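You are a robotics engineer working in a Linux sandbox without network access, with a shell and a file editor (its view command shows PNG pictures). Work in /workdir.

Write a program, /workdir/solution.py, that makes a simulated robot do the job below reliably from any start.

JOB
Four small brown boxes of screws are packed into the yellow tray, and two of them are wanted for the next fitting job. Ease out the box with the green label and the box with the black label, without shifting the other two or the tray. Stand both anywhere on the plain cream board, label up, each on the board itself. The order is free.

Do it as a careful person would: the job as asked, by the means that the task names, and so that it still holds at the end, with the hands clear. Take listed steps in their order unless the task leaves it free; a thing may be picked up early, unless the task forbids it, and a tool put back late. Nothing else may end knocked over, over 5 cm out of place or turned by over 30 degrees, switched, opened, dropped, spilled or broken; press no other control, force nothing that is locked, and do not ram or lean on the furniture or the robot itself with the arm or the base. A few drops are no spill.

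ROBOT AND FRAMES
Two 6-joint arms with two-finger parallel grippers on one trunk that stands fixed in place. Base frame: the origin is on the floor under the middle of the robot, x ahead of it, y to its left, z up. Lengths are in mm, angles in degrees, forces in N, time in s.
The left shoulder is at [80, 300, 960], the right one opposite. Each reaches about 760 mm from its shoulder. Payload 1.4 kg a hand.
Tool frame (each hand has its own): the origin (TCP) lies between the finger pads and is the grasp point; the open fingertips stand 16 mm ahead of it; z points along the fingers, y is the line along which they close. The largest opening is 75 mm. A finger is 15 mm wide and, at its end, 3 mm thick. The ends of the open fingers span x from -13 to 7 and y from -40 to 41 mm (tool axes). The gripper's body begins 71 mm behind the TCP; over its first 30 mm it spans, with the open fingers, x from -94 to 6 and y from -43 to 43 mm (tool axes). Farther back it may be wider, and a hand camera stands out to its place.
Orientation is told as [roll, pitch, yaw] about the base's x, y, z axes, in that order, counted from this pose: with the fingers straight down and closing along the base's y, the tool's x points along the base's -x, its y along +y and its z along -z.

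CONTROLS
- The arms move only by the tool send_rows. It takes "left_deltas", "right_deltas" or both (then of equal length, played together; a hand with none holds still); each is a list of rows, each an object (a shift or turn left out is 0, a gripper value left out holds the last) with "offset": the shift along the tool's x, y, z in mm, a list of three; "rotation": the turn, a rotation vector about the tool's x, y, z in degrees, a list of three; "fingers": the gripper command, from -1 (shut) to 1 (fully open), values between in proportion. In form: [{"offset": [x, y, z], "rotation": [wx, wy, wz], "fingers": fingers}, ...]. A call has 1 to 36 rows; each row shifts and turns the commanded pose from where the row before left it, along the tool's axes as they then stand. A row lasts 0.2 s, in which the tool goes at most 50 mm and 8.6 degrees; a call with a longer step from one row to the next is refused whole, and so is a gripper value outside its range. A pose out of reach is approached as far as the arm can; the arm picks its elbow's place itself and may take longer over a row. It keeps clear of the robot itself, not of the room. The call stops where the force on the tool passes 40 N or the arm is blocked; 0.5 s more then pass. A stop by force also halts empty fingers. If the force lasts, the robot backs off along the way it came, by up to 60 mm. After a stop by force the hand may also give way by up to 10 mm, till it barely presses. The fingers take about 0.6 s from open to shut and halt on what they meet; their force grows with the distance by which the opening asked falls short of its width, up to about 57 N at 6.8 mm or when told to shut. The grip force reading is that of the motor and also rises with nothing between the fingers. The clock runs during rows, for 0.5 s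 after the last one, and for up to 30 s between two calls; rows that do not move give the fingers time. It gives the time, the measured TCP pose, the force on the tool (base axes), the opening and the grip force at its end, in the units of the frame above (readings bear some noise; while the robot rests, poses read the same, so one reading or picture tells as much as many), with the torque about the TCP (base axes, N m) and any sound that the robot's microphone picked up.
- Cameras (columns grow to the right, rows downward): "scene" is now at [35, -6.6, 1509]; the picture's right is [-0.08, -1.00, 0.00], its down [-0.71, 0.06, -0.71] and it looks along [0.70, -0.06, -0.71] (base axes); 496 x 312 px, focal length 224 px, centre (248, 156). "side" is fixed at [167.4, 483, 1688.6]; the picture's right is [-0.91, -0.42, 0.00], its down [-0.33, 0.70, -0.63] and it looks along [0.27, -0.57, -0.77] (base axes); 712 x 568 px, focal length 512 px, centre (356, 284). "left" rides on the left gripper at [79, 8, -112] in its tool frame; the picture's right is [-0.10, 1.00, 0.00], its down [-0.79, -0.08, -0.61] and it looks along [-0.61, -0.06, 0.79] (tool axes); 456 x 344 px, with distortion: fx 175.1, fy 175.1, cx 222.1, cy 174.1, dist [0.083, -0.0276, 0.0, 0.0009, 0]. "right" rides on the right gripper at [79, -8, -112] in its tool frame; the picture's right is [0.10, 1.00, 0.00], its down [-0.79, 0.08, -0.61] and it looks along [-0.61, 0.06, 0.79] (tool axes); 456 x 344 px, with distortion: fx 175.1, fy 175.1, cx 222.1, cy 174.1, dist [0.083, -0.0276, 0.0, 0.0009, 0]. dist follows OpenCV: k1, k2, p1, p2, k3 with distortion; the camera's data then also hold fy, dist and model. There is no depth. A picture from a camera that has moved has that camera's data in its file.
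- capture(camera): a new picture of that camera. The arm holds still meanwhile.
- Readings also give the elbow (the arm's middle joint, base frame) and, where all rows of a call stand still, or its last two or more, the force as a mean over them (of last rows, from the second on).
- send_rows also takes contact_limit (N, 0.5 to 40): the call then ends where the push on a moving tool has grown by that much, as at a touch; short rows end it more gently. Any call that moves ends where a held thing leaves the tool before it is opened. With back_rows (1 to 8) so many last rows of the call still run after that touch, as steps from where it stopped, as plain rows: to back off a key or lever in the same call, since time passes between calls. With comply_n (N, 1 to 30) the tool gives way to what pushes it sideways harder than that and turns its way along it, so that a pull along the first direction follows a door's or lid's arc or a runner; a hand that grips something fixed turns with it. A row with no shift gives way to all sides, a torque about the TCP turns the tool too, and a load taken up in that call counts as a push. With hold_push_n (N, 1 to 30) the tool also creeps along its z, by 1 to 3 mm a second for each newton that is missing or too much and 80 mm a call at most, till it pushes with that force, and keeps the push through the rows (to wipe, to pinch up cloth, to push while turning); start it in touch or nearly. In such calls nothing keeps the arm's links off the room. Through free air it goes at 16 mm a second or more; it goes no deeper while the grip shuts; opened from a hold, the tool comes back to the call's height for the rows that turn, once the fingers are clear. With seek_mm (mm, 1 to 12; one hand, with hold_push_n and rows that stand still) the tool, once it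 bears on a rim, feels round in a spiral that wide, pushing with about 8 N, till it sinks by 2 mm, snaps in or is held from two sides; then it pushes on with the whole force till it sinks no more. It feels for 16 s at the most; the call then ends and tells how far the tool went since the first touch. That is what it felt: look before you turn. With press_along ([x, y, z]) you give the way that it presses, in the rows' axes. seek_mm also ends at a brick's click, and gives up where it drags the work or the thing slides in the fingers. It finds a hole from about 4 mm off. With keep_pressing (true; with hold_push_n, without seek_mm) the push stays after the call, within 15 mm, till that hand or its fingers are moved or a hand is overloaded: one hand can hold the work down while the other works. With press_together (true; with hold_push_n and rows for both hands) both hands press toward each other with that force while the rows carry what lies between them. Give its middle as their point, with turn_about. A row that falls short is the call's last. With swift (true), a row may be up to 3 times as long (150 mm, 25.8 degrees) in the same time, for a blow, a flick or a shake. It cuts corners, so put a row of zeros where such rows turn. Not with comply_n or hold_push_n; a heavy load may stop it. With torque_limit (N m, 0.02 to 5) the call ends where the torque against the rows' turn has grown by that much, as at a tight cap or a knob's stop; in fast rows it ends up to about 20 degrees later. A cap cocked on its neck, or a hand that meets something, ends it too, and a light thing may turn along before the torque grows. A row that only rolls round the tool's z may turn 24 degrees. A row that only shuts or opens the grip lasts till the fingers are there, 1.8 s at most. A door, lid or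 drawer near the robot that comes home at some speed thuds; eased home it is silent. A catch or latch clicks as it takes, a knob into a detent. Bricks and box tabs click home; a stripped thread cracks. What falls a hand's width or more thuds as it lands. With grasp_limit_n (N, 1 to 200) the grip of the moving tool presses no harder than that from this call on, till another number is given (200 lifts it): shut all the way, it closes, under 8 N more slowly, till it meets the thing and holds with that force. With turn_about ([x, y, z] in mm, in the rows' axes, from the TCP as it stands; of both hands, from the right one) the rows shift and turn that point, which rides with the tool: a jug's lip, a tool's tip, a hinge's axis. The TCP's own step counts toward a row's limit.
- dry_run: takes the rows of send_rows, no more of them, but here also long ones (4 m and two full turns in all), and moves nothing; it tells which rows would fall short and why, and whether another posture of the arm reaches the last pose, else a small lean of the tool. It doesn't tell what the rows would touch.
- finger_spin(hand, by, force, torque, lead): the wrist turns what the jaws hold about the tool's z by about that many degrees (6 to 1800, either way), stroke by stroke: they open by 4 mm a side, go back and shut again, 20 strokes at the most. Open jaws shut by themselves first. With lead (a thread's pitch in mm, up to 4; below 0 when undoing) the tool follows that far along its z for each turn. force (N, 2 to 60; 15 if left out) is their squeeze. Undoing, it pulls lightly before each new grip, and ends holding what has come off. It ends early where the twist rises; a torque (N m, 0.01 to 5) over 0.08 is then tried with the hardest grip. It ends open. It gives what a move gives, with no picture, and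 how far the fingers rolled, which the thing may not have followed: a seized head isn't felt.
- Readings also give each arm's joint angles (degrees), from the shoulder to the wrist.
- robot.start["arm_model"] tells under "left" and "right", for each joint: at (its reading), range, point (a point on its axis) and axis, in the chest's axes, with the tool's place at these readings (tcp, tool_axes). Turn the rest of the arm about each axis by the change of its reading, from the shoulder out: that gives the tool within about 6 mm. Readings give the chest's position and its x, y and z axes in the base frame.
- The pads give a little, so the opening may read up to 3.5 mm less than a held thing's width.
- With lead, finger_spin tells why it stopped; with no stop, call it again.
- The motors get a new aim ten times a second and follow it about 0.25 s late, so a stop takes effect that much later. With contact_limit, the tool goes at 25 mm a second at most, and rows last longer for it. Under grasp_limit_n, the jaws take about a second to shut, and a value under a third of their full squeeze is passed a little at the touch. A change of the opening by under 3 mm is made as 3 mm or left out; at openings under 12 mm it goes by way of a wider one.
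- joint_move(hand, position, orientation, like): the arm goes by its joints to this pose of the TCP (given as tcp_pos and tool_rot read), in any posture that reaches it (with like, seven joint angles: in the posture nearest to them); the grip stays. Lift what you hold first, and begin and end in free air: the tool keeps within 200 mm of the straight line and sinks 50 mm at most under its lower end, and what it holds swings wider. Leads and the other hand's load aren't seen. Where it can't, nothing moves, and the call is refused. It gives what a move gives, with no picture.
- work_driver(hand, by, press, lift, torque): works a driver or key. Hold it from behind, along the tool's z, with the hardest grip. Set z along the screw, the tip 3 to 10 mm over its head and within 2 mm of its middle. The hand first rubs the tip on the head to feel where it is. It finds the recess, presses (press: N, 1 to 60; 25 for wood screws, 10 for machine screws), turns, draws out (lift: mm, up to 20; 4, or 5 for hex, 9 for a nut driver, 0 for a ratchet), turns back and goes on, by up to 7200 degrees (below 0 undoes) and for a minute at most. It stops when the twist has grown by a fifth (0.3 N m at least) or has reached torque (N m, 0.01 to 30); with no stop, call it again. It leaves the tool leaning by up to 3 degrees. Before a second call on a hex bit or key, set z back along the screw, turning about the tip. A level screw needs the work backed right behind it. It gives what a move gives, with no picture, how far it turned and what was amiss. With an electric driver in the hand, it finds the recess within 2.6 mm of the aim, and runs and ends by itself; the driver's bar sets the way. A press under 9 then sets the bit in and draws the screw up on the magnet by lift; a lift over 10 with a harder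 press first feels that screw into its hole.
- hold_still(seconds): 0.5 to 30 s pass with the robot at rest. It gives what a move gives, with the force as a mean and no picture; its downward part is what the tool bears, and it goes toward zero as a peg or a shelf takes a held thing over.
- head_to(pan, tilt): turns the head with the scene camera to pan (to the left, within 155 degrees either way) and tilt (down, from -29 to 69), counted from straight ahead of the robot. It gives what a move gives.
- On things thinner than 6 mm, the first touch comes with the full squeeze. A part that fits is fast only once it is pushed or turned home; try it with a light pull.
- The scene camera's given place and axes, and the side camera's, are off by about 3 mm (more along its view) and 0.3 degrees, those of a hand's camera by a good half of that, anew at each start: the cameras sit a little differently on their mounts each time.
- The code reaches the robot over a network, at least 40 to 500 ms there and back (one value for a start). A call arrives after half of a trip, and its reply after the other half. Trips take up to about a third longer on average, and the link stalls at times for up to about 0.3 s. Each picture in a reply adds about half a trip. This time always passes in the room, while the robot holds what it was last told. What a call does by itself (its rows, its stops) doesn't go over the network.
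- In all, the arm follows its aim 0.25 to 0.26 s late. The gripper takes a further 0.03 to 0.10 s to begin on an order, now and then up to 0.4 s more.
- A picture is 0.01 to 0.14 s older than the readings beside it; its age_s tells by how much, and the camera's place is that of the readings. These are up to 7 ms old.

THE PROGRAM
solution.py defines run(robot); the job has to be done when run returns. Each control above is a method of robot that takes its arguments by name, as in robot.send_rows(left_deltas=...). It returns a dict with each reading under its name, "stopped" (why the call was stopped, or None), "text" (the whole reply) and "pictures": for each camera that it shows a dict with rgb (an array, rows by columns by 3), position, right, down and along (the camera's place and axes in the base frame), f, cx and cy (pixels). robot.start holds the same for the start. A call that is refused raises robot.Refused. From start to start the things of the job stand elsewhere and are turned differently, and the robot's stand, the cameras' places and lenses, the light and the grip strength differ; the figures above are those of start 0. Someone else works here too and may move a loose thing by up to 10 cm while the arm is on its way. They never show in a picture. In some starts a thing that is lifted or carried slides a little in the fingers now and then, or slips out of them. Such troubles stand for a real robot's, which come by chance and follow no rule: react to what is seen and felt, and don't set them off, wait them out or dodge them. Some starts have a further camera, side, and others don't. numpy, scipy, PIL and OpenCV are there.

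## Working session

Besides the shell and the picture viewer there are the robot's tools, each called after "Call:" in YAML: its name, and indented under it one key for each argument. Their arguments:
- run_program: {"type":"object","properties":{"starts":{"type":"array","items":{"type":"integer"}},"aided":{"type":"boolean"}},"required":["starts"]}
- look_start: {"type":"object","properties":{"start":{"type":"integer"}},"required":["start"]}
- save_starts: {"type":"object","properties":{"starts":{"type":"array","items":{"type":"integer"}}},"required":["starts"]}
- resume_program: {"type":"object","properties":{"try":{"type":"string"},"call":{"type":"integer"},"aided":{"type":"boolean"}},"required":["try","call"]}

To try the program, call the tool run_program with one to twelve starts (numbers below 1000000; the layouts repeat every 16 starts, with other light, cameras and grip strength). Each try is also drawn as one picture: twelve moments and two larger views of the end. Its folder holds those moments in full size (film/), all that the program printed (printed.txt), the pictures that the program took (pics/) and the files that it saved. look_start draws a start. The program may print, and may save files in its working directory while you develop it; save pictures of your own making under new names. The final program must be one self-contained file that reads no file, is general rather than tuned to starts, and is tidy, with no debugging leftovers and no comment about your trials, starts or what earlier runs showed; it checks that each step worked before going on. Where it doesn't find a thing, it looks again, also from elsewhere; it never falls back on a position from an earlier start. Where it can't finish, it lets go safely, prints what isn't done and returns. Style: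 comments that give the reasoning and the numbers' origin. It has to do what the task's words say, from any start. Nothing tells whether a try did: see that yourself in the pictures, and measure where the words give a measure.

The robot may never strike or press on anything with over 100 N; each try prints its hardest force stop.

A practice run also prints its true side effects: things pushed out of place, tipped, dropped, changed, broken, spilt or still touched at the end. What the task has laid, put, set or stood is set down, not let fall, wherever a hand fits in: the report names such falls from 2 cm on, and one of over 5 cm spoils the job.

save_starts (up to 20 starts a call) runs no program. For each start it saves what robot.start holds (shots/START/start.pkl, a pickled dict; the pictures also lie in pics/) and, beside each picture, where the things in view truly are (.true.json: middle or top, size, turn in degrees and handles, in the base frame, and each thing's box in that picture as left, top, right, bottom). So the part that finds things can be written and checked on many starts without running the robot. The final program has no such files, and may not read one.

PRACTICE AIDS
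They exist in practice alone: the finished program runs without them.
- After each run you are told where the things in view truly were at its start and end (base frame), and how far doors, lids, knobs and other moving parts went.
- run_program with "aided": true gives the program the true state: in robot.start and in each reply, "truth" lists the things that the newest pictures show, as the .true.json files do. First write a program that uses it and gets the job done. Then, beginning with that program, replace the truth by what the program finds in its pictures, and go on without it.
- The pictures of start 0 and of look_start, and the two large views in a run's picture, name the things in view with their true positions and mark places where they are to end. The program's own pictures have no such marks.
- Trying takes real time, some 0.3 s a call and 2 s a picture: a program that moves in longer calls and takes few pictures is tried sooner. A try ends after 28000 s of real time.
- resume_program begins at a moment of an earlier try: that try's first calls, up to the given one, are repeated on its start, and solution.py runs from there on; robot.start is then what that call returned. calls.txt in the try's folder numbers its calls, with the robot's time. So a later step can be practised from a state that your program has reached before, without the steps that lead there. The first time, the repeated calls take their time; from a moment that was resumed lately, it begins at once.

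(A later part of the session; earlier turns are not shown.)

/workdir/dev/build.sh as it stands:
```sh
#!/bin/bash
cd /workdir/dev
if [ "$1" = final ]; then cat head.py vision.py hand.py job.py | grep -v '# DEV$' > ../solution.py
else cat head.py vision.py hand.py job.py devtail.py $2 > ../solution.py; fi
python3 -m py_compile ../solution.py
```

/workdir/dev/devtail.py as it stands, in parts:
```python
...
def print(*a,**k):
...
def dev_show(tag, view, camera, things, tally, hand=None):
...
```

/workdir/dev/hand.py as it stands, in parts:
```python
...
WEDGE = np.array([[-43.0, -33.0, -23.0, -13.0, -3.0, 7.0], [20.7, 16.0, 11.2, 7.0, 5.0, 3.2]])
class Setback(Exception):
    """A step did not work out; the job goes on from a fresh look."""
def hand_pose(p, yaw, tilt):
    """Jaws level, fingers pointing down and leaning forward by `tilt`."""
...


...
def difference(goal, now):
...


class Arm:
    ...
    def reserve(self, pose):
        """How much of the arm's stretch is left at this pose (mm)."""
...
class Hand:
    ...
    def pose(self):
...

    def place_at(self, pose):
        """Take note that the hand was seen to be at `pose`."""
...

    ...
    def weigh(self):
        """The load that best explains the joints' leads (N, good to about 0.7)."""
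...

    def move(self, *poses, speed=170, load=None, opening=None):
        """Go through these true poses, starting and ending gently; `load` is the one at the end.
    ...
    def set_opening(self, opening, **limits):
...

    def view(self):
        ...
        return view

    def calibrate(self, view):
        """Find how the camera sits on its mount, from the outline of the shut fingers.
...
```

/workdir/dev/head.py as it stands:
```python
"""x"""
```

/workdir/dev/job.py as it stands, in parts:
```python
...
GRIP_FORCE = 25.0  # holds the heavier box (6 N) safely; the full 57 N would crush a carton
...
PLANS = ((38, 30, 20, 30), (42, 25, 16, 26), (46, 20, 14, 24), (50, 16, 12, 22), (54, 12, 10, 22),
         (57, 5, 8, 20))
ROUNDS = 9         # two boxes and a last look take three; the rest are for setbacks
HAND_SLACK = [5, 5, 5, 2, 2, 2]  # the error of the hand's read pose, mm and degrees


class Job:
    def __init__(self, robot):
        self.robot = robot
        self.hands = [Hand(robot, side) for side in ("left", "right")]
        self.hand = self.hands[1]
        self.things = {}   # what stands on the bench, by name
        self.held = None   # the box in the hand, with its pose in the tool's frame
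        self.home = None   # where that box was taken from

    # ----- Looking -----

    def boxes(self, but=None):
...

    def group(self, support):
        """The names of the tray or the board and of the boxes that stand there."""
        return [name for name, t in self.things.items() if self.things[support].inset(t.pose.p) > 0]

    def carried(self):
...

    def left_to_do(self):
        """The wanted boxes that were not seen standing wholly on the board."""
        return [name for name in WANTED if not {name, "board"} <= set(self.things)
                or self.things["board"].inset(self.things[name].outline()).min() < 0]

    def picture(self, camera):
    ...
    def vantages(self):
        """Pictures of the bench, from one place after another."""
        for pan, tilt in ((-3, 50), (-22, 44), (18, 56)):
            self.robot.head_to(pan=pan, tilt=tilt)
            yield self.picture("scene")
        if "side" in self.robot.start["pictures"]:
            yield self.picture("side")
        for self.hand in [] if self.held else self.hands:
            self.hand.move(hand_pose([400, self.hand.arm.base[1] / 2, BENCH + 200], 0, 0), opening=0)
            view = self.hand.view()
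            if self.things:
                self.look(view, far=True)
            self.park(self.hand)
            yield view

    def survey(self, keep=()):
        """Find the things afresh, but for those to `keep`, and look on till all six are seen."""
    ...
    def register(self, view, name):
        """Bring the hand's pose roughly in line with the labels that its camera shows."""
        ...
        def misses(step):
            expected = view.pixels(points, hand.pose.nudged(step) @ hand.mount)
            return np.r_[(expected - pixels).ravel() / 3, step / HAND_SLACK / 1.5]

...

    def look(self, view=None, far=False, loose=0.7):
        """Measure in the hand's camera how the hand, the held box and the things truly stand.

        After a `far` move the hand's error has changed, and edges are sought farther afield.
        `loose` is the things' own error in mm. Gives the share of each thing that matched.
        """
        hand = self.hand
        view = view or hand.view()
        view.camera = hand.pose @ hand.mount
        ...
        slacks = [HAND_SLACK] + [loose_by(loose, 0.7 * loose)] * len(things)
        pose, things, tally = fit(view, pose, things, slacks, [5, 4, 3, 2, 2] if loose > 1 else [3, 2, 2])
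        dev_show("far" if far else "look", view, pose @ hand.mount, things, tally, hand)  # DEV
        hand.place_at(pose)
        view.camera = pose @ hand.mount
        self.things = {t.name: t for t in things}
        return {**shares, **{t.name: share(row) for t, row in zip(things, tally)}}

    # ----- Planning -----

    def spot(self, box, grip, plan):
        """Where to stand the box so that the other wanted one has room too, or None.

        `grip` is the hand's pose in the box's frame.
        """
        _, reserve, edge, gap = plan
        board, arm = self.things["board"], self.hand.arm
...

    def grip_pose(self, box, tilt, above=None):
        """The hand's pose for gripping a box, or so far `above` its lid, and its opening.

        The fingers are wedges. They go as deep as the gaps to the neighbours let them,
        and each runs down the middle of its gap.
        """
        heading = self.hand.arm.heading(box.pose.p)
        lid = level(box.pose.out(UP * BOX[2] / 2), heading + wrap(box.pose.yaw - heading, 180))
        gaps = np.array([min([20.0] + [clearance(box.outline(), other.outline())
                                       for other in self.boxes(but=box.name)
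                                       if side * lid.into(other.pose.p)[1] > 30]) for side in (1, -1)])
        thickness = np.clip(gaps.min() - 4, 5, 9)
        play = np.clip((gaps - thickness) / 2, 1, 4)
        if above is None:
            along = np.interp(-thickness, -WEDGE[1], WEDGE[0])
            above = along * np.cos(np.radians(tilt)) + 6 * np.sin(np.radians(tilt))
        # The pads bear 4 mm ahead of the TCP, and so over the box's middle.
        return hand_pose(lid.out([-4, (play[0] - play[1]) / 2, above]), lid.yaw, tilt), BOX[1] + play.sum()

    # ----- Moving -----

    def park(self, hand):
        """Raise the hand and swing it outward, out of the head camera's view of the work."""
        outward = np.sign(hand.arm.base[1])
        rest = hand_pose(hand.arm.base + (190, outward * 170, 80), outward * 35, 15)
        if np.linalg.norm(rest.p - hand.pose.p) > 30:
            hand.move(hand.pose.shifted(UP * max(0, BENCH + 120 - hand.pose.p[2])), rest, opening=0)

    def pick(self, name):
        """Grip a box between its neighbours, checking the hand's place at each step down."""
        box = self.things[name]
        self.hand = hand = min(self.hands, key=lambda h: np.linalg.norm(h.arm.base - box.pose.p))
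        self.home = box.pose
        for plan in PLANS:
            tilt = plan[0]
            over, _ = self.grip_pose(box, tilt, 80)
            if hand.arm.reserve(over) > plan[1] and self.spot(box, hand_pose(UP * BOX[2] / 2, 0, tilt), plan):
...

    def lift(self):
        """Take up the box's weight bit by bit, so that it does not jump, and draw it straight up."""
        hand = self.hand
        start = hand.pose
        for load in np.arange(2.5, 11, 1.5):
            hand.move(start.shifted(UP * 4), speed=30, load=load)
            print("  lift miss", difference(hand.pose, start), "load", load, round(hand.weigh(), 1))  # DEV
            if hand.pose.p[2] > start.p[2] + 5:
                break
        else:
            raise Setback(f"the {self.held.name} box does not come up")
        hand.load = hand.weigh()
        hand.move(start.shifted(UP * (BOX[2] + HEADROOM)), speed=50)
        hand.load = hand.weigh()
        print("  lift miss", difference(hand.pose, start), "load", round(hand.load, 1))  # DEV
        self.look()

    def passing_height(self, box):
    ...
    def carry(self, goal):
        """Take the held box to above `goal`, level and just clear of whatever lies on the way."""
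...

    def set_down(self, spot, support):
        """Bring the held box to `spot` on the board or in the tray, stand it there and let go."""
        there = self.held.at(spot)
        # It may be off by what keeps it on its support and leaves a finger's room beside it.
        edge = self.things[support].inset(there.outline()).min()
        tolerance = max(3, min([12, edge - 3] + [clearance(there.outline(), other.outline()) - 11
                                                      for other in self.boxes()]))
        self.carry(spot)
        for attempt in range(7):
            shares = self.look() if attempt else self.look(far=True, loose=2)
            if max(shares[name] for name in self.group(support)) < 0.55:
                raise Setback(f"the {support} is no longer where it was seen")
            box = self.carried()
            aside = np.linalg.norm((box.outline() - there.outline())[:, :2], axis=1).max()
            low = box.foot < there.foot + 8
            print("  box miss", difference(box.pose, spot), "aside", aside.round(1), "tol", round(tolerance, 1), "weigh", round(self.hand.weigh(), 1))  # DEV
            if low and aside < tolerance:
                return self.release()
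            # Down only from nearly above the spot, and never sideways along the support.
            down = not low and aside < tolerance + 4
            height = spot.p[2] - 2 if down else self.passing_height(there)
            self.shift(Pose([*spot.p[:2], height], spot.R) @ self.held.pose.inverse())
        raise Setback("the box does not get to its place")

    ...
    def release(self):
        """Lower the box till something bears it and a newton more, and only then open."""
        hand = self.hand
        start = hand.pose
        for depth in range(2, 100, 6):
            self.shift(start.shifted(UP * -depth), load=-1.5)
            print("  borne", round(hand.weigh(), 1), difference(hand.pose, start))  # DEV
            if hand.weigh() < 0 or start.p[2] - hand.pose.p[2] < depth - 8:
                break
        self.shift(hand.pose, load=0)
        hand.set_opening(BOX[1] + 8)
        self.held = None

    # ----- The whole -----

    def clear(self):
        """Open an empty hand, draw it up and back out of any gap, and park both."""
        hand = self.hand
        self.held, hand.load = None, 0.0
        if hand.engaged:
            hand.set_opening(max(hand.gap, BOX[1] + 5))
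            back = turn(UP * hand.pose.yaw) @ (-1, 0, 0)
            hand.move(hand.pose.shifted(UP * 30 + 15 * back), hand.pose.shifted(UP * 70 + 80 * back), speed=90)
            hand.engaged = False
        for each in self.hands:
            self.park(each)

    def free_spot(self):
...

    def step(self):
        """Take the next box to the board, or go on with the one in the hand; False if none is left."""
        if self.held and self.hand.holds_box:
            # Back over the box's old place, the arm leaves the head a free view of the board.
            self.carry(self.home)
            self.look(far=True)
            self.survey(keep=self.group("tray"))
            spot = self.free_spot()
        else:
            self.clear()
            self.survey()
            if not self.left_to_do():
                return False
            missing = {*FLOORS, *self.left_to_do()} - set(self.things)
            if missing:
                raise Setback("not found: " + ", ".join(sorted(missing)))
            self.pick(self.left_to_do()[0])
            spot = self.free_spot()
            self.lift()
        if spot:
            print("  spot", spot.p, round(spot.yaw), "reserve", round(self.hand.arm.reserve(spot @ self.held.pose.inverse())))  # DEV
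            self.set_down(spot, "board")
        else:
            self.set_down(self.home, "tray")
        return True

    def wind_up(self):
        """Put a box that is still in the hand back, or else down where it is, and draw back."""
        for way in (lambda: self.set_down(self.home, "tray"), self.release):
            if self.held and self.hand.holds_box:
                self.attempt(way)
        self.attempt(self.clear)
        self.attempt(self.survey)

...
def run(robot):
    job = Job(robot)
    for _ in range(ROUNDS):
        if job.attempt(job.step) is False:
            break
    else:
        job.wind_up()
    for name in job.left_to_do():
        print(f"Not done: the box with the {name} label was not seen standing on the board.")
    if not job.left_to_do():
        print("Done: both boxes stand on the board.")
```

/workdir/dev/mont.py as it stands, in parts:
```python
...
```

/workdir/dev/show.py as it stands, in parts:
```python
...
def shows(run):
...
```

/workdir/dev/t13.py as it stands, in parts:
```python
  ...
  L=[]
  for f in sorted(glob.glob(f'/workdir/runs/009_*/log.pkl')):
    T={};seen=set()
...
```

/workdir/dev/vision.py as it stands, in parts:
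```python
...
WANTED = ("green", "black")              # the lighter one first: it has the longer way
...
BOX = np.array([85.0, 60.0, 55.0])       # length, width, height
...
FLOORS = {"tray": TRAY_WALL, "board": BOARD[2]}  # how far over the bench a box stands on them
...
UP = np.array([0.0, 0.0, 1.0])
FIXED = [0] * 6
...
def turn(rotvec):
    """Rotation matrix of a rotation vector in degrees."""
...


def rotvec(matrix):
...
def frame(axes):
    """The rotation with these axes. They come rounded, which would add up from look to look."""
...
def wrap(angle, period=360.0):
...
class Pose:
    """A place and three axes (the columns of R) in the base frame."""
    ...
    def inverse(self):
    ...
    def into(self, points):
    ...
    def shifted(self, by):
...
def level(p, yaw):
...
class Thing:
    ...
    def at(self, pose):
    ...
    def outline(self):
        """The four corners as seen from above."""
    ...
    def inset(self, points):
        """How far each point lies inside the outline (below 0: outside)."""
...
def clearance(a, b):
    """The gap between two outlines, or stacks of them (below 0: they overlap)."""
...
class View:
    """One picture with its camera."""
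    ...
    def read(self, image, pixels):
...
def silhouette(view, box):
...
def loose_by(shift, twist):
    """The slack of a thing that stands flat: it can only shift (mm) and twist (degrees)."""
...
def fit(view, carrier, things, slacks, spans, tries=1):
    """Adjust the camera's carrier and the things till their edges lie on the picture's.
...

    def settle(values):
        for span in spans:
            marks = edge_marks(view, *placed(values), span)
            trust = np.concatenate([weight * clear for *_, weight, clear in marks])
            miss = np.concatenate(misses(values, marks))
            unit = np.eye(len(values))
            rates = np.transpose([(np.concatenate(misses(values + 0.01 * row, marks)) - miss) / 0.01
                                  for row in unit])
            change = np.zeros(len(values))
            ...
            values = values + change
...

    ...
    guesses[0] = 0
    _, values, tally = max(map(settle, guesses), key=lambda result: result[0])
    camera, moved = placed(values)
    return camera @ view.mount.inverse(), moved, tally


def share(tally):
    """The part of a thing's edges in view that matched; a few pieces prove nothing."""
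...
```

View /workdir/pics/m0.png

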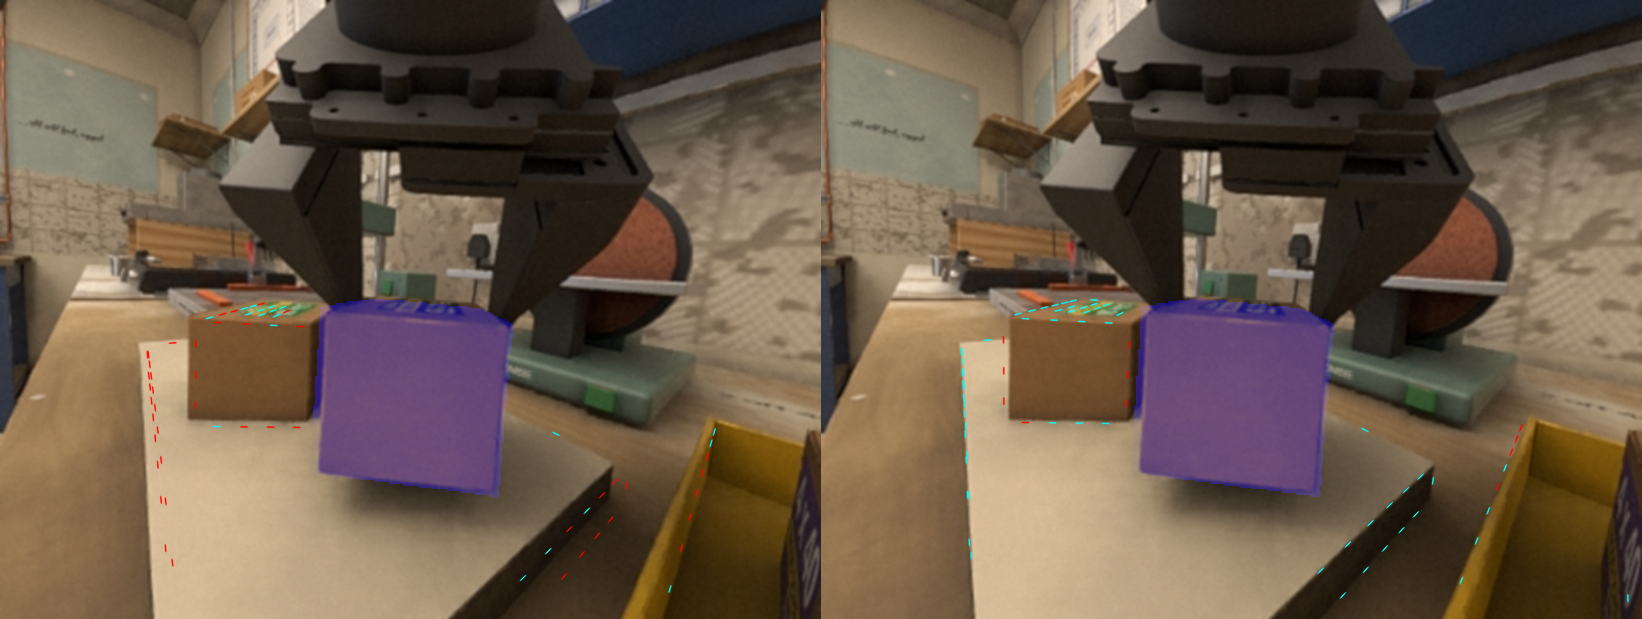

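```bash
cd /workdir/dev; cat > t19.py <<'E'
# offline: search schedules for the far look
from show import *
import vision as V, inspect, multiprocessing as mp
src=inspect.getsource(V.fit)
src=src.replace("def settle(values):\n        for span in spans:","def settle(job):\n        values,spans_=job\n        for span in spans_:")
src=src.replace("_, values, tally = max(map(settle, guesses), key=lambda result: result[0])","res=list(map(settle,[(g,spans[i%len(spans)]) for i,g in enumerate(guesses)]));sc,values,tally=max(res,key=lambda r:r[0])")
src=src.replace("return camera @ view.mount.inverse(), moved, tally","return camera @ view.mount.inverse(), [r[0] for r in res], tally")
ns=dict(V.__dict__);exec(src,ns);fit2=ns['fit']
HS=[5,5,5,2,2,2]
S={'A':([[22,16,12,8,6,4,3]],1.5),'B':([[12,8,6,4,3]],1.5),'C':([[8,6,4,3]],1.5),'D':([[12,8,5,3]],1.0),'E':([[16,10,6,3]],1.5)}
def one(run):
    out=[];prev=None
    for n,tag,v,th in shows(run):
        if tag=='far' and prev:
            v.mount=Pose(v.mount.p,frame(v.mount.R.T));v.camera=Pose(v.x['prior'][0],frame(v.x['prior'][1].T));hand=v.carrier
            things=[t for t in prev if t.name in [q.name for q in th]]
            r={}
            for k,(sp,m) in S.items():
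                t0=time.time();pose,sc,ta=fit2(v,hand,things,[np.multiply(HS,m)]+[FIXED]*len(things),sp,tries=40)
                r[k]=(np.array(sc),time.time()-t0,pose,ta)
            out.append((run,n,r))
        if tag!='held': prev=th
    return out
runs=[f.split('/')[-1] for f in sorted(glob.glob('/workdir/runs/009_*')+glob.glob('/workdir/runs/010_*'))]
R=sum(mp.Pool(2).map(one,runs,1),[])
pickle.dump(R,open('/tmp/t19.pkl','wb'))
E
OMP_NUM_THREADS=1 OPENBLAS_NUM_THREADS=1 python3 t19.py; cat > t19b.py <<'E'
from show import *
R=pickle.load(open('/tmp/t19.pkl','rb'))
for run,n,r in R:
    b=max(r,key=lambda k:r[k][0].max());best=r[b][0].max()
    print(run,n,f'{best:.0f}',' '.join(f"{k}:{(r[k][0]>best-4).mean():.2f}/{np.linalg.norm(rotvec(r[k][2].R@r[b][2].R.T)):.1f}" for k in r))
print({k:round(np.mean([r[k][1] for _,_,r in R])/40,3) for k in R[0][2]})
E
python3 t19b.py
```

```text
009_start2 12 32 A:0.53/0.2 B:0.25/0.2 C:0.28/0.0 D:0.38/0.2 E:0.30/0.2
009_start2 30 76 A:0.23/0.0 B:0.00/0.4 C:0.00/1.1 D:0.00/0.7 E:0.03/0.2
009_start3 12 37 A:0.45/0.0 B:0.28/0.1 C:0.15/0.0 D:0.53/0.0 E:0.35/0.0
009_start3 31 46 A:0.03/0.0 B:0.05/3.3 C:0.00/1.2 D:0.00/2.4 E:0.03/0.9
009_start3 33 75 A:0.10/0.4 B:0.00/2.5 C:0.00/2.5 D:0.10/1.3 E:0.05/0.0
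009_start3 36 60 A:0.07/1.3 B:0.00/3.4 C:0.00/2.9 D:0.03/0.0 E:0.00/2.5
009_start4 12 41 A:0.07/0.0 B:0.07/1.3 C:0.12/0.0 D:0.33/1.4 E:0.20/0.0
009_start4 25 90 A:0.30/0.0 B:0.10/0.0 C:0.05/0.0 D:0.30/0.1 E:0.20/0.1
009_start5 12 28 A:0.00/0.3 B:0.03/0.0 C:0.12/0.0 D:0.00/0.3 E:0.03/0.2
009_start5 26 41 A:0.20/0.0 B:0.10/0.1 C:0.05/0.0 D:0.15/0.1 E:0.23/0.0
009_start6 11 24 A:0.85/0.2 B:0.60/0.2 C:0.25/0.2 D:0.75/0.0 E:0.78/0.2
009_start6 24 65 A:0.10/0.7 B:0.03/0.0 C:0.00/0.5 D:0.05/0.1 E:0.00/0.5
009_start7 12 44 A:0.55/0.0 B:0.30/0.0 C:0.30/0.0 D:0.57/0.0 E:0.40/0.0
009_start7 26 61 A:0.05/1.0 B:0.03/2.2 C:0.03/0.0 D:0.07/0.1 E:0.07/0.1
009_start8 12 31 A:0.45/0.2 B:0.25/0.2 C:0.15/0.2 D:0.47/0.0 E:0.25/0.1
009_start8 25 66 A:0.00/1.0 B:0.03/0.1 C:0.03/0.0 D:0.00/0.2 E:0.00/0.2
009_start9 12 30 A:0.82/0.1 B:0.60/0.1 C:0.38/0.1 D:0.78/0.0 E:0.78/0.1
009_start9 25 80 A:0.17/0.4 B:0.05/0.0 C:0.00/0.5 D:0.03/0.5 E:0.03/0.5
010_start10 11 26 A:0.68/0.0 B:0.35/0.0 C:0.33/0.0 D:0.42/0.1 E:0.62/0.0
010_start10 24 81 A:0.07/0.0 B:0.00/0.5 C:0.03/0.0 D:0.00/0.1 E:0.00/0.3
010_start11 11 39 A:0.55/0.0 B:0.28/0.0 C:0.20/0.0 D:0.53/0.0 E:0.40/0.0
010_start11 24 105 A:0.25/0.1 B:0.07/0.1 C:0.00/0.2 D:0.12/0.2 E:0.10/0.0
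010_start12 19 31 A:0.57/0.1 B:0.28/0.1 C:0.28/0.1 D:0.47/0.0 E:0.33/0.1
010_start12 41 82 A:0.38/0.0 B:0.15/0.0 C:0.05/0.0 D:0.20/0.1 E:0.10/0.0
010_start13 11 27 A:0.68/0.2 B:0.38/0.2 C:0.12/0.1 D:0.47/0.2 E:0.47/0.0
010_start13 24 68 A:0.42/0.1 B:0.10/0.2 C:0.05/0.1 D:0.20/0.1 E:0.07/0.0
010_start14 18 25 A:0.82/0.4 B:0.68/0.5 C:0.45/0.5 D:0.78/0.5 E:0.80/0.0
010_start14 40 46 A:0.05/0.0 B:0.10/0.0 C:0.05/0.2 D:0.07/0.1 E:0.07/0.1
010_start15 14 29 A:0.82/2.1 B:0.25/0.2 C:0.17/0.2 D:0.45/0.0 E:0.42/0.2
010_start15 27 97 A:0.30/0.1 B:0.10/0.0 C:0.03/0.2 D:0.10/0.0 E:0.12/0.2
010_start16 12 30 A:0.53/0.0 B:0.23/0.0 C:0.10/0.0 D:0.40/0.1 E:0.40/0.0
010_start16 25 70 A:0.07/0.0 B:0.00/1.2 C:0.00/3.2 D:0.05/2.3 E:0.00/1.4
010_start17 11 32 A:0.78/0.2 B:0.30/0.2 C:0.30/0.2 D:0.42/0.0 E:0.35/0.2
010_start17 66 79 A:0.05/0.1 B:0.00/0.1 C:0.00/0.9 D:0.07/0.0 E:0.05/0.1
010_start18 28 25 A:0.88/0.0 B:0.82/0.0 C:0.75/0.0 D:0.95/0.8 E:0.90/0.1
010_start19 12 33 A:0.53/0.2 B:0.42/0.3 C:0.33/0.0 D:0.42/0.1 E:0.47/0.0
010_start19 36 54 A:0.10/0.0 B:0.03/0.0 C:0.00/0.2 D:0.03/0.5 E:0.03/0.2
010_start20 13 30 A:0.53/0.1 B:0.17/0.1 C:0.15/0.1 D:0.40/0.0 E:0.23/0.1
010_start20 27 84 A:0.05/0.0 B:0.00/0.2 C:0.00/0.1 D:0.07/0.0 E:0.03/0.0
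010_start21 11 25 A:0.62/0.1 B:0.35/0.1 C:0.20/0.0 D:0.35/0.1 E:0.53/0.0
010_start21 25 49 A:0.12/0.0 B:0.10/0.0 C:0.07/0.0 D:0.17/0.0 E:0.07/0.1
{'A': np.float64(0.067), 'B': np.float64(0.044), 'C': np.float64(0.034), 'D': np.float64(0.037), 'E': np.float64(0.039)}
```

```bash
cd /workdir/dev; cat > t20.py <<'E'
# offline: far look on the board's group only
from show import *
import vision as V, inspect, multiprocessing as mp
src=inspect.getsource(V.fit)
src=src.replace("_, values, tally = max(map(settle, guesses), key=lambda result: result[0])","res=list(map(settle,guesses));sc,values,tally=max(res,key=lambda r:r[0])")
src=src.replace("return camera @ view.mount.inverse(), moved, tally","return camera @ view.mount.inverse(), [r[0] for r in res], tally")
ns=dict(V.__dict__);exec(src,ns);fit2=ns['fit']
S={'A':([22,16,12,8,6,4,3],[7.5,7.5,7.5,3,3,3],0),'B':([22,16,12,8,6,4,3],[7,7,7,1.2,1.2,1.2],0),'C':([20,14,10,7,5,3,2],[7,7,7,1.2,1.2,1.2],2)}
def one(run):
    out=[];prev=None
    for n,tag,v,th in shows(run):
        if tag=='far' and prev:
            v.mount=Pose(v.mount.p,frame(v.mount.R.T));v.camera=Pose(v.x['prior'][0],frame(v.x['prior'][1].T));hand=v.carrier
            board=[t for t in prev if t.name=='board'][0]
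            things=[t for t in prev if t.name in [q.name for q in th] and board.inset(t.pose.p)>0]
            if board.inset(hand.p)<-20: continue
            r={}
            for k,(sp,m,lo) in S.items():
                t0=time.time();pose,sc,ta=fit2(v,hand,things,[m]+[FIXED if t.name=='board' or not lo else loose_by(lo,lo) for t in things],sp,tries=30)
                r[k]=(np.array(sc),time.time()-t0,pose,ta)
            out.append((run,n,r,hand))
        if tag!='held': prev=th
    return out
runs=[f.split('/')[-1] for f in sorted(glob.glob('/workdir/runs/009_*')+glob.glob('/workdir/runs/010_*'))]
R=sum(mp.Pool(2).map(one,runs,1),[])
for run,n,r,hand in R:
    print(run[4:],n,' | '.join(f"{k}:{(r[k][0]>r[k][0].max()-4).mean():.2f} {rotvec(r[k][2].R@hand.R.T)}" for k in r),r['C'][2].p-hand.p,[round(q[0]/max(q[1],1),2) for q in r['C'][3].tolist()])
print({k:round(np.mean([x[2][k][1] for x in R])/30,3) for k in R[0][2]})
E
OMP_NUM_THREADS=1 OPENBLAS_NUM_THREADS=1 python3 t20.py
```

```text
start2 12 A:0.47 [-0.5  0.5  0.4] | B:0.60 [-0.5  0.4  0.4] | C:0.40 [-0.5  0.5  0.4] [ 0.7 -9.2 -2.8] [1.0]
start2 30 A:0.70 [-1.3  1.5  1.3] | B:1.00 [-1.3  1.4  1.3] | C:0.57 [-1.3  1.7  1.2] [ 6.5 -8.6 -2. ] [1.0, 1.0]
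start3 12 A:0.40 [-1.  -0.3 -0.6] | B:0.47 [-0.9 -0.3 -0.6] | C:0.47 [-1.  -0.3 -0.6] [ 3.8 -2.2 -1.9] [1.0]
start3 31 A:0.13 [-2.8 -0.6 -0.9] | B:0.10 [-2.6 -0.6 -0.9] | C:0.80 [-1.4 -1.4 -1.2] [ 2.1 -4.  -2.5] [1.0, 0.94]
start3 36 A:0.13 [-1.9  0.5 -0.3] | B:0.40 [-1.8  0.5 -0.3] | C:0.30 [-2.3  0.5 -0.7] [ 2.1 -4.1 -0.2] [1.0, 0.93]
start4 12 A:0.40 [-1.4  0.6 -0.1] | B:0.40 [-1.3  0.5 -0. ] | C:0.37 [-1.4  0.6 -0.1] [ 4.1 -3.7 -2.1] [1.0]
start4 25 A:0.63 [-0.5  1.8  0.6] | B:0.77 [-0.5  1.7  0.6] | C:0.80 [-0.8  1.5  0.4] [ 3.4 -0.8 -2.5] [1.0, 0.98]
start5 12 A:0.50 [-0.3 -0.1 -0.5] | B:0.73 [ 1.5  0.8 -0.3] | C:0.50 [-0.2  0.  -0.5] [ 5.3 -3.9 -1.4] [0.97]
start5 26 A:0.37 [-0.6 -1.   0.1] | B:0.47 [-0.6 -0.9  0.1] | C:0.33 [-0.7 -0.4  0.1] [ 2.1 -4.9  1.5] [0.94, 0.95]
start6 11 A:0.83 [-0.5  1.4 -0. ] | B:0.83 [-0.4  1.1  0. ] | C:1.00 [-0.3  1.3  0. ] [-1.6 -9.8 -5.3] [0.97]
start6 24 A:0.57 [-0.8 -0.9  0.2] | B:0.70 [-0.8 -0.8  0.2] | C:0.67 [-0.9 -0.4  0.1] [ 0.7 -8.2 -1.1] [0.82, 1.0]
start7 12 A:0.50 [-0.7  0.5 -1. ] | B:0.53 [-0.6  0.5 -0.9] | C:0.47 [-0.7  0.6 -1. ] [ 0.5 -0.4 -2. ] [1.0]
start7 26 A:0.50 [-0.7  1.1 -0. ] | B:0.83 [-0.7  1.1  0. ] | C:0.77 [-0.9  0.6  0.5] [ 1.4 -0.8 -1.6] [1.0, 0.92]
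start8 12 A:0.43 [-0.6  0.8 -0.3] | B:0.40 [-0.5  0.7 -0.3] | C:0.47 [-0.4  0.8 -0.3] [ 4.7 -7.5 -0.2] [1.0]
start8 25 A:0.73 [-0.7  0.5 -0.1] | B:0.83 [-0.7  0.4 -0. ] | C:0.87 [-0.7  1.   0.3] [ 6.3 -3.5 -0.3] [0.84, 1.0]
start9 12 A:0.80 [-0.6  0.7 -0.4] | B:1.00 [-0.5  0.6 -0.4] | C:0.90 [-0.5  0.7 -0.4] [ 3.2 -5.5 -0.1] [1.0]
start9 25 A:0.57 [-1.   0.9  0.5] | B:0.57 [-1.   0.8  0.5] | C:0.57 [-1.1  0.8  0.4] [ 1.7 -1.9  1.5] [1.0, 0.95]
start10 11 A:0.63 [-0.2  0.5  0.4] | B:0.77 [-0.1  0.4  0.4] | C:0.73 [0.  0.4 0.5] [ 2.5 -4.8 -4.3] [1.0]
start10 24 A:0.57 [-0.6 -0.1  0.2] | B:0.70 [-0.6 -0.1  0.2] | C:0.67 [-0.7  0.2  0.2] [ 1.7 -2.6 -3.1] [1.0, 1.0]
start11 11 A:0.50 [-1.   0.8 -0.4] | B:0.40 [-0.9  0.6 -0.3] | C:0.37 [-1.   0.7 -0.4] [ 2.9 -4.7 -1.8] [1.0]
start11 24 A:0.53 [-0.4  1.1  0.4] | B:0.60 [-0.4  1.   0.4] | C:0.43 [-0.5  1.1  0.4] [ 1.6 -4.5 -2.5] [1.0, 0.99]
start12 19 A:0.53 [-0.   1.   0.6] | B:0.50 [0.  0.9 0.6] | C:0.37 [0.  1.  0.6] [-0.5 -2.1 -0.5] [1.0]
start12 41 A:0.63 [ 0.5 -0.1  0.3] | B:0.63 [0.7 0.3 0.3] | C:0.53 [0.7 0.7 0.2] [-3.2  1.7  1.6] [1.0, 1.0]
start13 11 A:0.70 [-0.3  0.6 -0.6] | B:0.90 [-0.2  0.5 -0.6] | C:0.77 [ 0.8  1.9 -0.3] [ 7.6  7.8 -9. ] [1.0]
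start13 24 A:0.80 [-0.   0.8  0. ] | B:0.97 [0.  0.7 0. ] | C:1.00 [-0.2  1.1 -0. ] [ 3.5 -2.7 -0.5] [0.98, 1.0]
start14 18 A:0.80 [-0.9  2.3  0.2] | B:0.77 [-0.7  1.8  0.2] | C:0.57 [-0.7  2.1  0.3] [ 1.3 -9.2 -2.6] [0.97]
start14 40 A:0.47 [ 0.4 -1.4  0.2] | B:0.80 [ 0.2 -1.1  0.2] | C:0.60 [ 0.2 -0.5  0.3] [-3.1 -5.3 -3.1] [0.93, 0.97]
start15 14 A:0.80 [0.1 2.6 0.2] | B:0.77 [-0.9  0.9 -0. ] | C:0.77 [-0.8  1.   0. ] [  2.5 -10.2  -2.3] [1.0]
start15 27 A:0.47 [-1.8 -0.3  0.1] | B:0.57 [-1.7 -0.2  0.1] | C:0.47 [-1.8  0.1  0. ] [ 0.1 -2.1 -0.2] [1.0, 0.97]
start16 12 A:0.47 [-1.2  0.9 -0.7] | B:0.87 [-0.8  0.6 -0.6] | C:0.83 [-0.7  0.7 -0.6] [ 6.  -9.8 -1.4] [1.0]
start16 25 A:0.63 [-0.6  1.1 -0.5] | B:0.70 [-0.5  1.  -0.4] | C:0.90 [-1.1  0.6 -0.7] [ 1.8 -2.5 -1.5] [1.0, 0.95]
start17 11 A:0.77 [-1.1  0.5 -0.8] | B:0.83 [-1.   0.3 -0.7] | C:0.53 [-0.8  0.3 -0.6] [ -1.8 -10.4  -1.3] [1.0]
start17 66 A:0.97 [0.3 0.5 1.5] | B:1.00 [0.2 0.4 1.5] | C:0.97 [0.2 1.  1.5] [ 4.7 -0.8 -2.4] [0.95, 0.97]
start18 28 A:0.83 [-1.2  2.3  1.4] | B:1.00 [-0.8  1.1  1.5] | C:1.00 [-0.8  1.4  1.5] [ 9.2 -8.7 -2.5] [1.0]
start19 12 A:0.47 [-0.4  0.6  0.3] | B:0.43 [-0.4  0.5  0.3] | C:0.40 [-0.2  0.5  0.4] [ -3.9 -10.8  -0.7] [1.0]
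start19 36 A:0.63 [-0.3 -0.5  1.4] | B:0.83 [-0.3 -0.4  1.4] | C:0.80 [-0.3 -0.1  1.4] [-0.8 -6.7 -1. ] [0.96, 0.98]
start20 13 A:0.53 [-0.5  0.3  0.2] | B:0.60 [-0.5  0.3  0.2] | C:0.53 [-0.4  0.7  0.2] [ 4.2 -1.2 -4.4] [0.94]
start20 27 A:0.50 [-0.5  0.7  0.7] | B:0.50 [-0.5  0.7  0.7] | C:0.43 [-0.5  0.8  0.7] [-0.  -3.3 -1.2] [1.0, 1.0]
start21 11 A:0.53 [-0.8  0.2 -0.1] | B:0.50 [-0.7  0.1 -0.1] | C:0.37 [-0.4  0.1 -0.1] [ 6.9 -8.8 -2.1] [1.0]
start21 25 A:0.37 [-0.3  0.1 -0. ] | B:0.37 [-0.3  0.1 -0. ] | C:0.30 [-0.4  0.5 -0. ] [ 4.9 -5.  -0.7] [1.0, 0.95]
{'A': np.float64(0.02), 'B': np.float64(0.02), 'C': np.float64(0.021)}
```

```bash
cd /workdir/dev; cp job.py job_v4.py; python3 - <<'E'
s=open('job.py').read()
def rep(a,b,n=1):
    global s
    assert s.count(a)==n,(s.count(a),a)
    s=s.replace(a,b)
rep('''ROUNDS = 9         # two boxes and a last look take three; the rest are for setbacks
HAND_SLACK = [5, 5, 5, 2, 2, 2]  # the error of the hand's read pose, mm and degrees
''','''TIGHT = 7.0        # the least gap for a fingertip: its 3 mm, and 2 mm of doubt either side
ROUNDS = 14        # two boxes and a last look take three; the rest are for setbacks
HAND_SLACK = [6, 6, 6, 1.7, 1.7, 1.7]  # how far the hand's error changes with posture, mm and degrees
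''')
rep('''        self.home = None   # where that box was taken from
''','''        self.home = None   # where that box was taken from
        self.stood = set()  # the boxes that were last let go on purpose, and did not just fall
''')
rep('''    def group(self, support):
        """The names of the tray or the board and of the boxes that stand there."""
        return [name for name, t in self.things.items() if self.things[support].inset(t.pose.p) > 0]
''','''    def support(self, place):
        """The tray or the board, whichever lies under this place; None on the bare bench."""
        return next((t for t in self.things.values() if t.name in FLOORS and t.inset(place.p) > 0), None)

    def group(self, place):
        """The names of what lies under this place and of all that stands on it too."""
        support = self.support(place)
        return [name for name, t in self.things.items() if not support or support.inset(t.pose.p) > 0]
''')
rep('''    def left_to_do(self):
        """The wanted boxes that were not seen standing wholly on the board."""
        return [name for name in WANTED if not {name, "board"} <= set(self.things)
                or self.things["board"].inset(self.things[name].outline()).min() < 0]
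''','''    def on_board(self, name):
        return ({name, "board"} <= set(self.things)
                and self.things["board"].inset(self.things[name].outline()).min() > 0)

    def left_to_do(self):
        return [name for name in WANTED if not (name in self.stood and self.on_board(name))]
''')
rep('''                self.look(view, far=True)
''','''                self.look(list(self.things), view, far=True)
''')
rep("step / HAND_SLACK / 1.5]","step / HAND_SLACK / 1.6]")
a=s.index("    def look(self");b=s.index("    # ----- Planning")
s=s[:a]+'''    def look(self, names, view=None, far=False):
        """Measure in the hand's camera how the hand, the held box and these things truly stand.

        After a `far` move the hand's error has changed, and edges are sought farther afield.
        Gives for each of the things how much of its edges matched and how much is in view.
        """
        hand = self.hand
        view = view or hand.view()
        view.camera = hand.pose @ hand.mount
        if self.held:
            # The pads keep a box square to them, but it can slide between them.
            slacks = [FIXED, [3, 0.5, 7, 0.3, 1, 0.3]]
            _, (box,), tally = fit(view, hand.pose, [self.carried()], slacks, [12, 8, 6, 4, 3, 2], tries=5)
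            self.held = box.at(Pose(hand.pose.into(box.pose.p), self.held.pose.R))
            dev_show("held", view, view.camera, [box], tally, hand)  # DEV
            print("  held", self.held.pose.p, rotvec(self.held.pose.R))  # DEV
            cv2.fillConvexPoly(view.free, silhouette(view, box), 0)
        # First the hand alone, then the things as well, by as much as they may be off (mm).
        for spans, tries, loose in [([8, 6, 4, 3], 1, 0.7), ([22, 16, 12, 8, 6, 4, 3], 16, 2)][far:]:
            things = [self.things[name] for name in names]
            pose, _, _ = fit(view, hand.pose, things, [HAND_SLACK] + [FIXED] * len(things), spans, tries)
            slacks = [HAND_SLACK] + [loose_by(loose, 0.7 * loose)] * len(things)
            pose, things, tally = fit(view, pose, things, slacks, [5, 4, 3, 2, 2] if loose > 1 else [3, 2, 2])
            dev_show("far" if loose > 1 else "look", view, pose @ hand.mount, things, tally, hand)  # DEV
            if share(tally.sum(0)) > GOOD_MATCH:
                break
        hand.place_at(pose)
        view.camera = pose @ hand.mount
        self.things.update(zip(names, things))
        return dict(zip(names, tally))

'''+s[b:]
rep('''ROUNDS = 14 ''','''GOOD_MATCH = 0.7   # in the right pose three quarters or more of the edges in view are found
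ROUNDS = 14 ''')
a=s.index("    def grip_pose(self");b=s.index("    # ----- Moving")
s=s[:a]+'''    def slot(self, name):
        """The middle of a box's lid, facing away from the arm, and the gaps left and right of it."""
        box = self.things[name]
        heading = self.hand.arm.heading(box.pose.p)
        lid = level(box.pose.out(UP * BOX[2] / 2), heading + wrap(box.pose.yaw - heading, 180))
        # A leaning finger passes the lid's edge between 35 mm before its middle and 10 mm beyond.
        sides = lid.out([[(u, side * BOX[1] / 2, 0) for u in (-35, -12, 10)] for side in (1, -1)])
        gaps = [-other.inset(sides).max(1) for other in self.boxes(but=name)]
        return lid, np.min(gaps + [(30, 30)], axis=0)

    def grip_pose(self, name, tilt, above=None):
        """The hand's pose for gripping a box, or so far `above` its lid, and its opening.

        The fingers are wedges. Their tips enter in the middle of the gaps; then they keep close
        to the box, rather than to its neighbours, and go as deep as the gaps let them.
        """
        lid, gaps = self.slot(name)
        play = np.clip((gaps - 4) / 2, 1, 5)
        if above is None:
            play = np.minimum(play, 1.5)
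            along = np.interp(-np.clip(gaps.min() - 4.5, 5, 9), -WEDGE[1], WEDGE[0])
            above = along * np.cos(np.radians(tilt)) + 6 * np.sin(np.radians(tilt))
        # The pads bear 4 mm ahead of the TCP, and so over the box's middle.
        return hand_pose(lid.out([-4, (play[0] - play[1]) / 2, above]), lid.yaw, tilt), BOX[1] + play.sum()

'''+s[b:]
a=s.index("    def pick(self");b=s.index("    def lift(self")
s=s[:a]+'''    def approach(self, name):
        """Bring the nearer hand over a box and find the box anew; gives the lean to grip it with."""
        box = self.things[name]
        self.hand = hand = min(self.hands, key=lambda h: np.linalg.norm(h.arm.base - box.pose.p))
        self.home = box.pose
        for plan in PLANS:
            tilt = plan[0]
            over, _ = self.grip_pose(name, tilt, 80)
            if hand.arm.reserve(over) > plan[1] and self.spot(box, hand_pose(UP * BOX[2] / 2, 0, tilt), plan):
                break
        else:
            raise Setback(f"the {name} box and a free place on the board are not both within reach")
        print("  plan", name, plan)  # DEV

        # From above and behind, the camera sees the lids past the shut fingers.
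        back = turn(UP * over.yaw) @ (-1, 0, 0)
        vantage = hand_pose(over.p + 55 * back, over.yaw, 27)
        hand.move(vantage.shifted(back * max(0, 25 - hand.arm.reserve(vantage))), opening=0)
        view = hand.view()
        if not hand.calibrated:
            hand.calibrate(view)
        self.register(view, name)
        self.check(name, view, far=True)
        print("  gaps", self.slot(name)[1])  # DEV
        return tilt

    def check(self, name, view=None, far=False):
        """Look at a box and what is round it, and make sure that it is still there."""
        if share(self.look(self.group(self.things[name].pose), view, far)[name]) < 0.55:
            raise Setback(f"the {name} box is no longer where it was seen")

    def ease_aside(self, name, tilt):
        """Drag a box away from a neighbour that leaves no room for a finger, by its lid."""
        hand = self.hand
        lid, gaps = self.slot(name)
        side, way = np.sign(gaps[0] - gaps[1]), abs(gaps[0] - gaps[1]) / 2
        # The shut fingers, 17 mm lower than the TCP, bear near the tight edge: it does not tip so.
        touch = hand_pose(lid.out([-4, -18 * side, 17]), lid.yaw, tilt)
        hand.engaged = True
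        hand.move(touch.shifted(UP * 18), speed=120)
        self.check(name, far=True)
        hand.move(touch.shifted(UP * 3), speed=40)
        hand.move(touch, speed=30, load=-7)
        start, across = hand.pose, side * lid.R[:, 1]
        for lead in range(10, 50, 6):  # the soft arm gives way by some 4 mm a newton before it drags
            hand.move(start.shifted(across * lead), speed=30)
            print("  drag", lead, difference(hand.pose, start), round(hand.weigh(), 1))  # DEV
            if (hand.pose.p - start.p) @ across > way:
                break
        hand.move(hand.pose, speed=30, load=0)

    def grip(self, name, tilt):
        """Grip a box between its neighbours, checking the hand's place at each step down."""
        hand = self.hand
        # The fingertips are 16 mm lower than the TCP: clear of the lid, at it, in the gaps, home.
        heights, stage, opening, landings = (36, 23, 8, None), 0, 0, 0
        hand.engaged = True
        for step in range(14):
            goal, wanted = self.grip_pose(name, tilt, heights[stage])
            if abs(wanted - opening) > 3:  # the least change that the gripper makes
                opening = wanted
            hand.move(goal, opening=opening, speed=50 if step else 120)
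            self.check(name, far=not step)
            goal, _ = self.grip_pose(name, tilt, heights[stage])
            miss = level(goal.p, goal.yaw).into(hand.pose.p)
            print("  miss", heights[stage], miss, rotvec(hand.pose.R @ goal.R.T), round(opening, 1))  # DEV
            if stage > 1 and miss[2] > 7:
                # A finger has landed on a lid: up again, rather than drag it, and once only.
                stage, landings = 1, landings + 1
            elif (np.abs(miss) < ((8, 5, 6), (5, 1.5, 4), (5, 2, 4), (5, 3, 2.5))[stage]).all():
                stage += 1
            if stage == len(heights) or landings > 1:
                break
        if stage < len(heights):
            raise Setback(f"the fingers do not get round the {name} box")

        hand.set_opening(0, grasp_limit_n=GRIP_FORCE)
        if not hand.holds_box:
            raise Setback(f"the fingers did not shut on the {name} box")
        self.check(name)
        box = self.things.pop(name)
        self.home, self.held = box.pose, box.at(hand.pose.inverse() @ box.pose)
        self.stood.discard(name)
        print("  held", self.held.pose.p, rotvec(self.held.pose.R))  # DEV

'''+s[b:]
rep('''"load", round(hand.load, 1))  # DEV
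        self.look()
''','''"load", round(hand.load, 1))  # DEV
        self.look(self.group(self.home))
''')
rep('''    def set_down(self, spot, support):
        """Bring the held box to `spot` on the board or in the tray, stand it there and let go."""
        there = self.held.at(spot)
        # It may be off by what keeps it on its support and leaves a finger's room beside it.
        edge = self.things[support].inset(there.outline()).min()
        tolerance = max(3, min([12, edge - 3] + [clearance(there.outline(), other.outline()) - 11
                                                      for other in self.boxes()]))
        self.carry(spot)
        for attempt in range(7):
            shares = self.look() if attempt else self.look(far=True, loose=2)
            if max(shares[name] for name in self.group(support)) < 0.55:
                raise Setback(f"the {support} is no longer where it was seen")
''','''    def set_down(self, spot):
        """Bring the held box to `spot`, stand it there and let go."""
        there, support = self.held.at(spot), self.support(spot)
        # It may be off by what keeps it on its support and leaves a finger's room beside it.
        room = [clearance(there.outline(), other.outline()) - 11 for other in self.boxes()]
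        room += [support.inset(there.outline()).min() - 3] if support else []
        tolerance = max(3, min([12] + room))
        self.carry(spot)
        for attempt in range(7):
            if share(sum(self.look(self.group(spot), far=not attempt).values())) < GOOD_MATCH:
                raise Setback("the place for the box is no longer where it was seen")
''')
rep('''        hand.set_opening(BOX[1] + 8)
        self.held = None
''','''        hand.set_opening(BOX[1] + 8)
        self.stood.add(self.held.name)
        self.held = None
''')
rep('''            hand.set_opening(max(hand.gap, BOX[1] + 5))
''','''            if hand.gap > BOX[1] / 2:
                hand.set_opening(max(hand.gap, BOX[1] + 5))
''')
rep('''            self.look(far=True)
            self.survey(keep=self.group("tray"))
''','''            self.look(self.group(self.home), far=True)
            self.survey(keep=self.group(self.home))
''')
rep('''            self.pick(self.left_to_do()[0])
            spot = self.free_spot()
''','''            name = self.left_to_do()[0]
            tilt = self.approach(name)
            gaps = self.slot(name)[1]
            if gaps.min() < TIGHT < gaps.mean() - 1:
                self.ease_aside(name, tilt)
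                return True
            self.grip(name, tilt)
            spot = self.free_spot()
''')
rep('''        if spot:
            print("  spot", spot.p, round(spot.yaw), "reserve", round(self.hand.arm.reserve(spot @ self.held.pose.inverse())))  # DEV
            self.set_down(spot, "board")
        else:
            self.set_down(self.home, "tray")
''','''        if spot: print("  spot", spot.p, round(spot.yaw), "reserve", round(self.hand.arm.reserve(spot @ self.held.pose.inverse())))  # DEV
        self.set_down(spot or self.home)
''')
rep('self.set_down(self.home, "tray"), self.release','self.set_down(self.home), self.release')
rep('''    for name in job.left_to_do():
        print(f"Not done: the box with the {name} label was not seen standing on the board.")
    if not job.left_to_do():
''','''    undone = [name for name in WANTED if not job.on_board(name)]
    for name in undone:
        print(f"Not done: the box with the {name} label was not seen standing on the board.")
    if not undone:
''')
open('job.py','w').write(s)
E
cat > x_res.py <<'E'
_Job=Job
class Job(_Job):
    def __init__(s,r):
        super().__init__(r); s.stood={'green'}; s.hand.engaged=True
E
./build.sh dev x_res.py; sed -n 60,85p ../runs/010_start17/calls.txt | cut -c1-170; grep -n "\[7[0-3]\]" -A2 ../runs/010_start17/dev.txt | cut -c1-200
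```

```text
60 92.6 s send_rows
61 92.7 s capture
62 94.0 s send_rows
63 94.1 s capture
64 95.7 s send_rows
65 95.8 s capture
66 97.7 s send_rows
67 98.9 s send_rows
68 100.1 s send_rows
69 102.5 s send_rows
70 102.7 s capture
71 105.0 s send_rows
72 106.2 s send_rows
73 108.4 s send_rows
74 111.4 s send_rows
75 112.5 s head_to
76 112.6 s capture
77 121.0 s send_rows
78 121.1 s capture
79 123.5 s send_rows
80 123.6 s capture
81 125.0 s send_rows
82 125.1 s capture
83 126.2 s send_rows
84 126.3 s capture
85 127.5 s send_rows
146:[71] t=105.0 r 17 rows [460.0, -165.7, 1059.1] [-2.4, -46.6, 14.9] F [0.7, -0.6, -0.7] gap 42.6 0.0 STOP stopped in row 8 (right hand): the held thing left the tool; the commanded pose is now the 
147-   TRUTH black [463.0, -212.0, 930.0] -180 0
148-   TRUTH purple [480.0, -148.0, 930.0] -179 0
--
150:[72] t=106.2 r 2 rows [460.1, -166.1, 1059.1] [-2.4, -46.6, 14.8] F [-0.8, -1.7, 1.3] gap 64.7 0.1 
151:[73] t=108.4 r 8 rows [380.5, -182.3, 1129.1] [-2.5, -46.4, 15.1] F [2.3, -0.6, -1.1] gap 64.7 0.2 
152-[74] t=111.4 r 11 rows [250.7, -465.9, 1044.4] [-1.1, -16.4, -32.3] F [-2.8, 2.7, -4.9] gap 9.0 0.1 
153-  slab tray 0.94 1.0 [ 484.7 -263.   917.5] [ 488. -264.  918.]
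```

```bash
cd /workdir/dev; cat > mkres.py <<'E'
# python3 mkres.py RUN 'code run at the end of Job.__init__'  -> x_res.py
import sys,pickle,base64,zlib,numpy as np
st=pickle.load(open(f'/workdir/runs/{sys.argv[1]}/log.pkl','rb'))[0][3]
from vision import *
from scipy.spatial.transform import Rotation
m={}
for s in('left','right'):
    rd=Pose(st[s+'_tcp_pos'],Rotation.from_euler('xyz',st[s+'_tool_rot'],degrees=True).as_matrix()@np.diag([-1.,1,-1]))
    q=rd.inverse()@View(st['pictures'][s]).camera;m[s]=(q.p.tolist(),q.R.tolist())
open('x_res.py','w').write(f'''
_AM={st['arm_model']!r};_M={m!r};_SIDE={'side' in st['pictures']}
_Job=Job
class Job(_Job):
    def __init__(s,r):
        r.start=dict(r.start);r.start['arm_model']=_AM
        r.start['pictures']={{c:r.capture(camera=c)['pictures'][c] for c in ('left','right')+(('side',) if _SIDE else ())}}
        super().__init__(r)
        for h in s.hands: h.mount=h.nominal_mount=Pose(*_M[h.side])
        {sys.argv[2]}
''')
E
python3 mkres.py 010_start17 "s.stood={'green'}"; ./build.sh dev x_res.py; head -c 600 x_res.py
```

```text
_AM={'left': {'at': [0.12, 4.77, 0.0, 87.45, 87.65, 89.65, -0.2], 'range': [[-148.0, 173.0], [-88.0, 118.0], [0.0, 0.0], [2.0, 175.0], [-88.0, 88.0], [2.0, 178.0], [-118.0, 118.0]], 'point': [[60.0, 300.0, -40.9], [80.0, 299.9, 0.0], [80.0, 299.9, 0.0], [102.0, 299.9, 263.1], [349.1, 299.4, 313.5], [388.8, 299.3, 239.6], [349.3, 299.2, 204.2]], 'axis': [[0.0, 0.0, -1.0], [0.002, 1.0, 0.0], [0.0, 0.0, 0.0], [0.002, 1.0, 0.0], [0.002, 1.0, 0.0], [1.0, -0.002, 0.0022], [-0.0021, 0.0062, 1.0]], 'slides': [False, False, False, False, False, False, False], 'tcp': [305.6, 298.6, 73.1], 'tool_axes': 
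```

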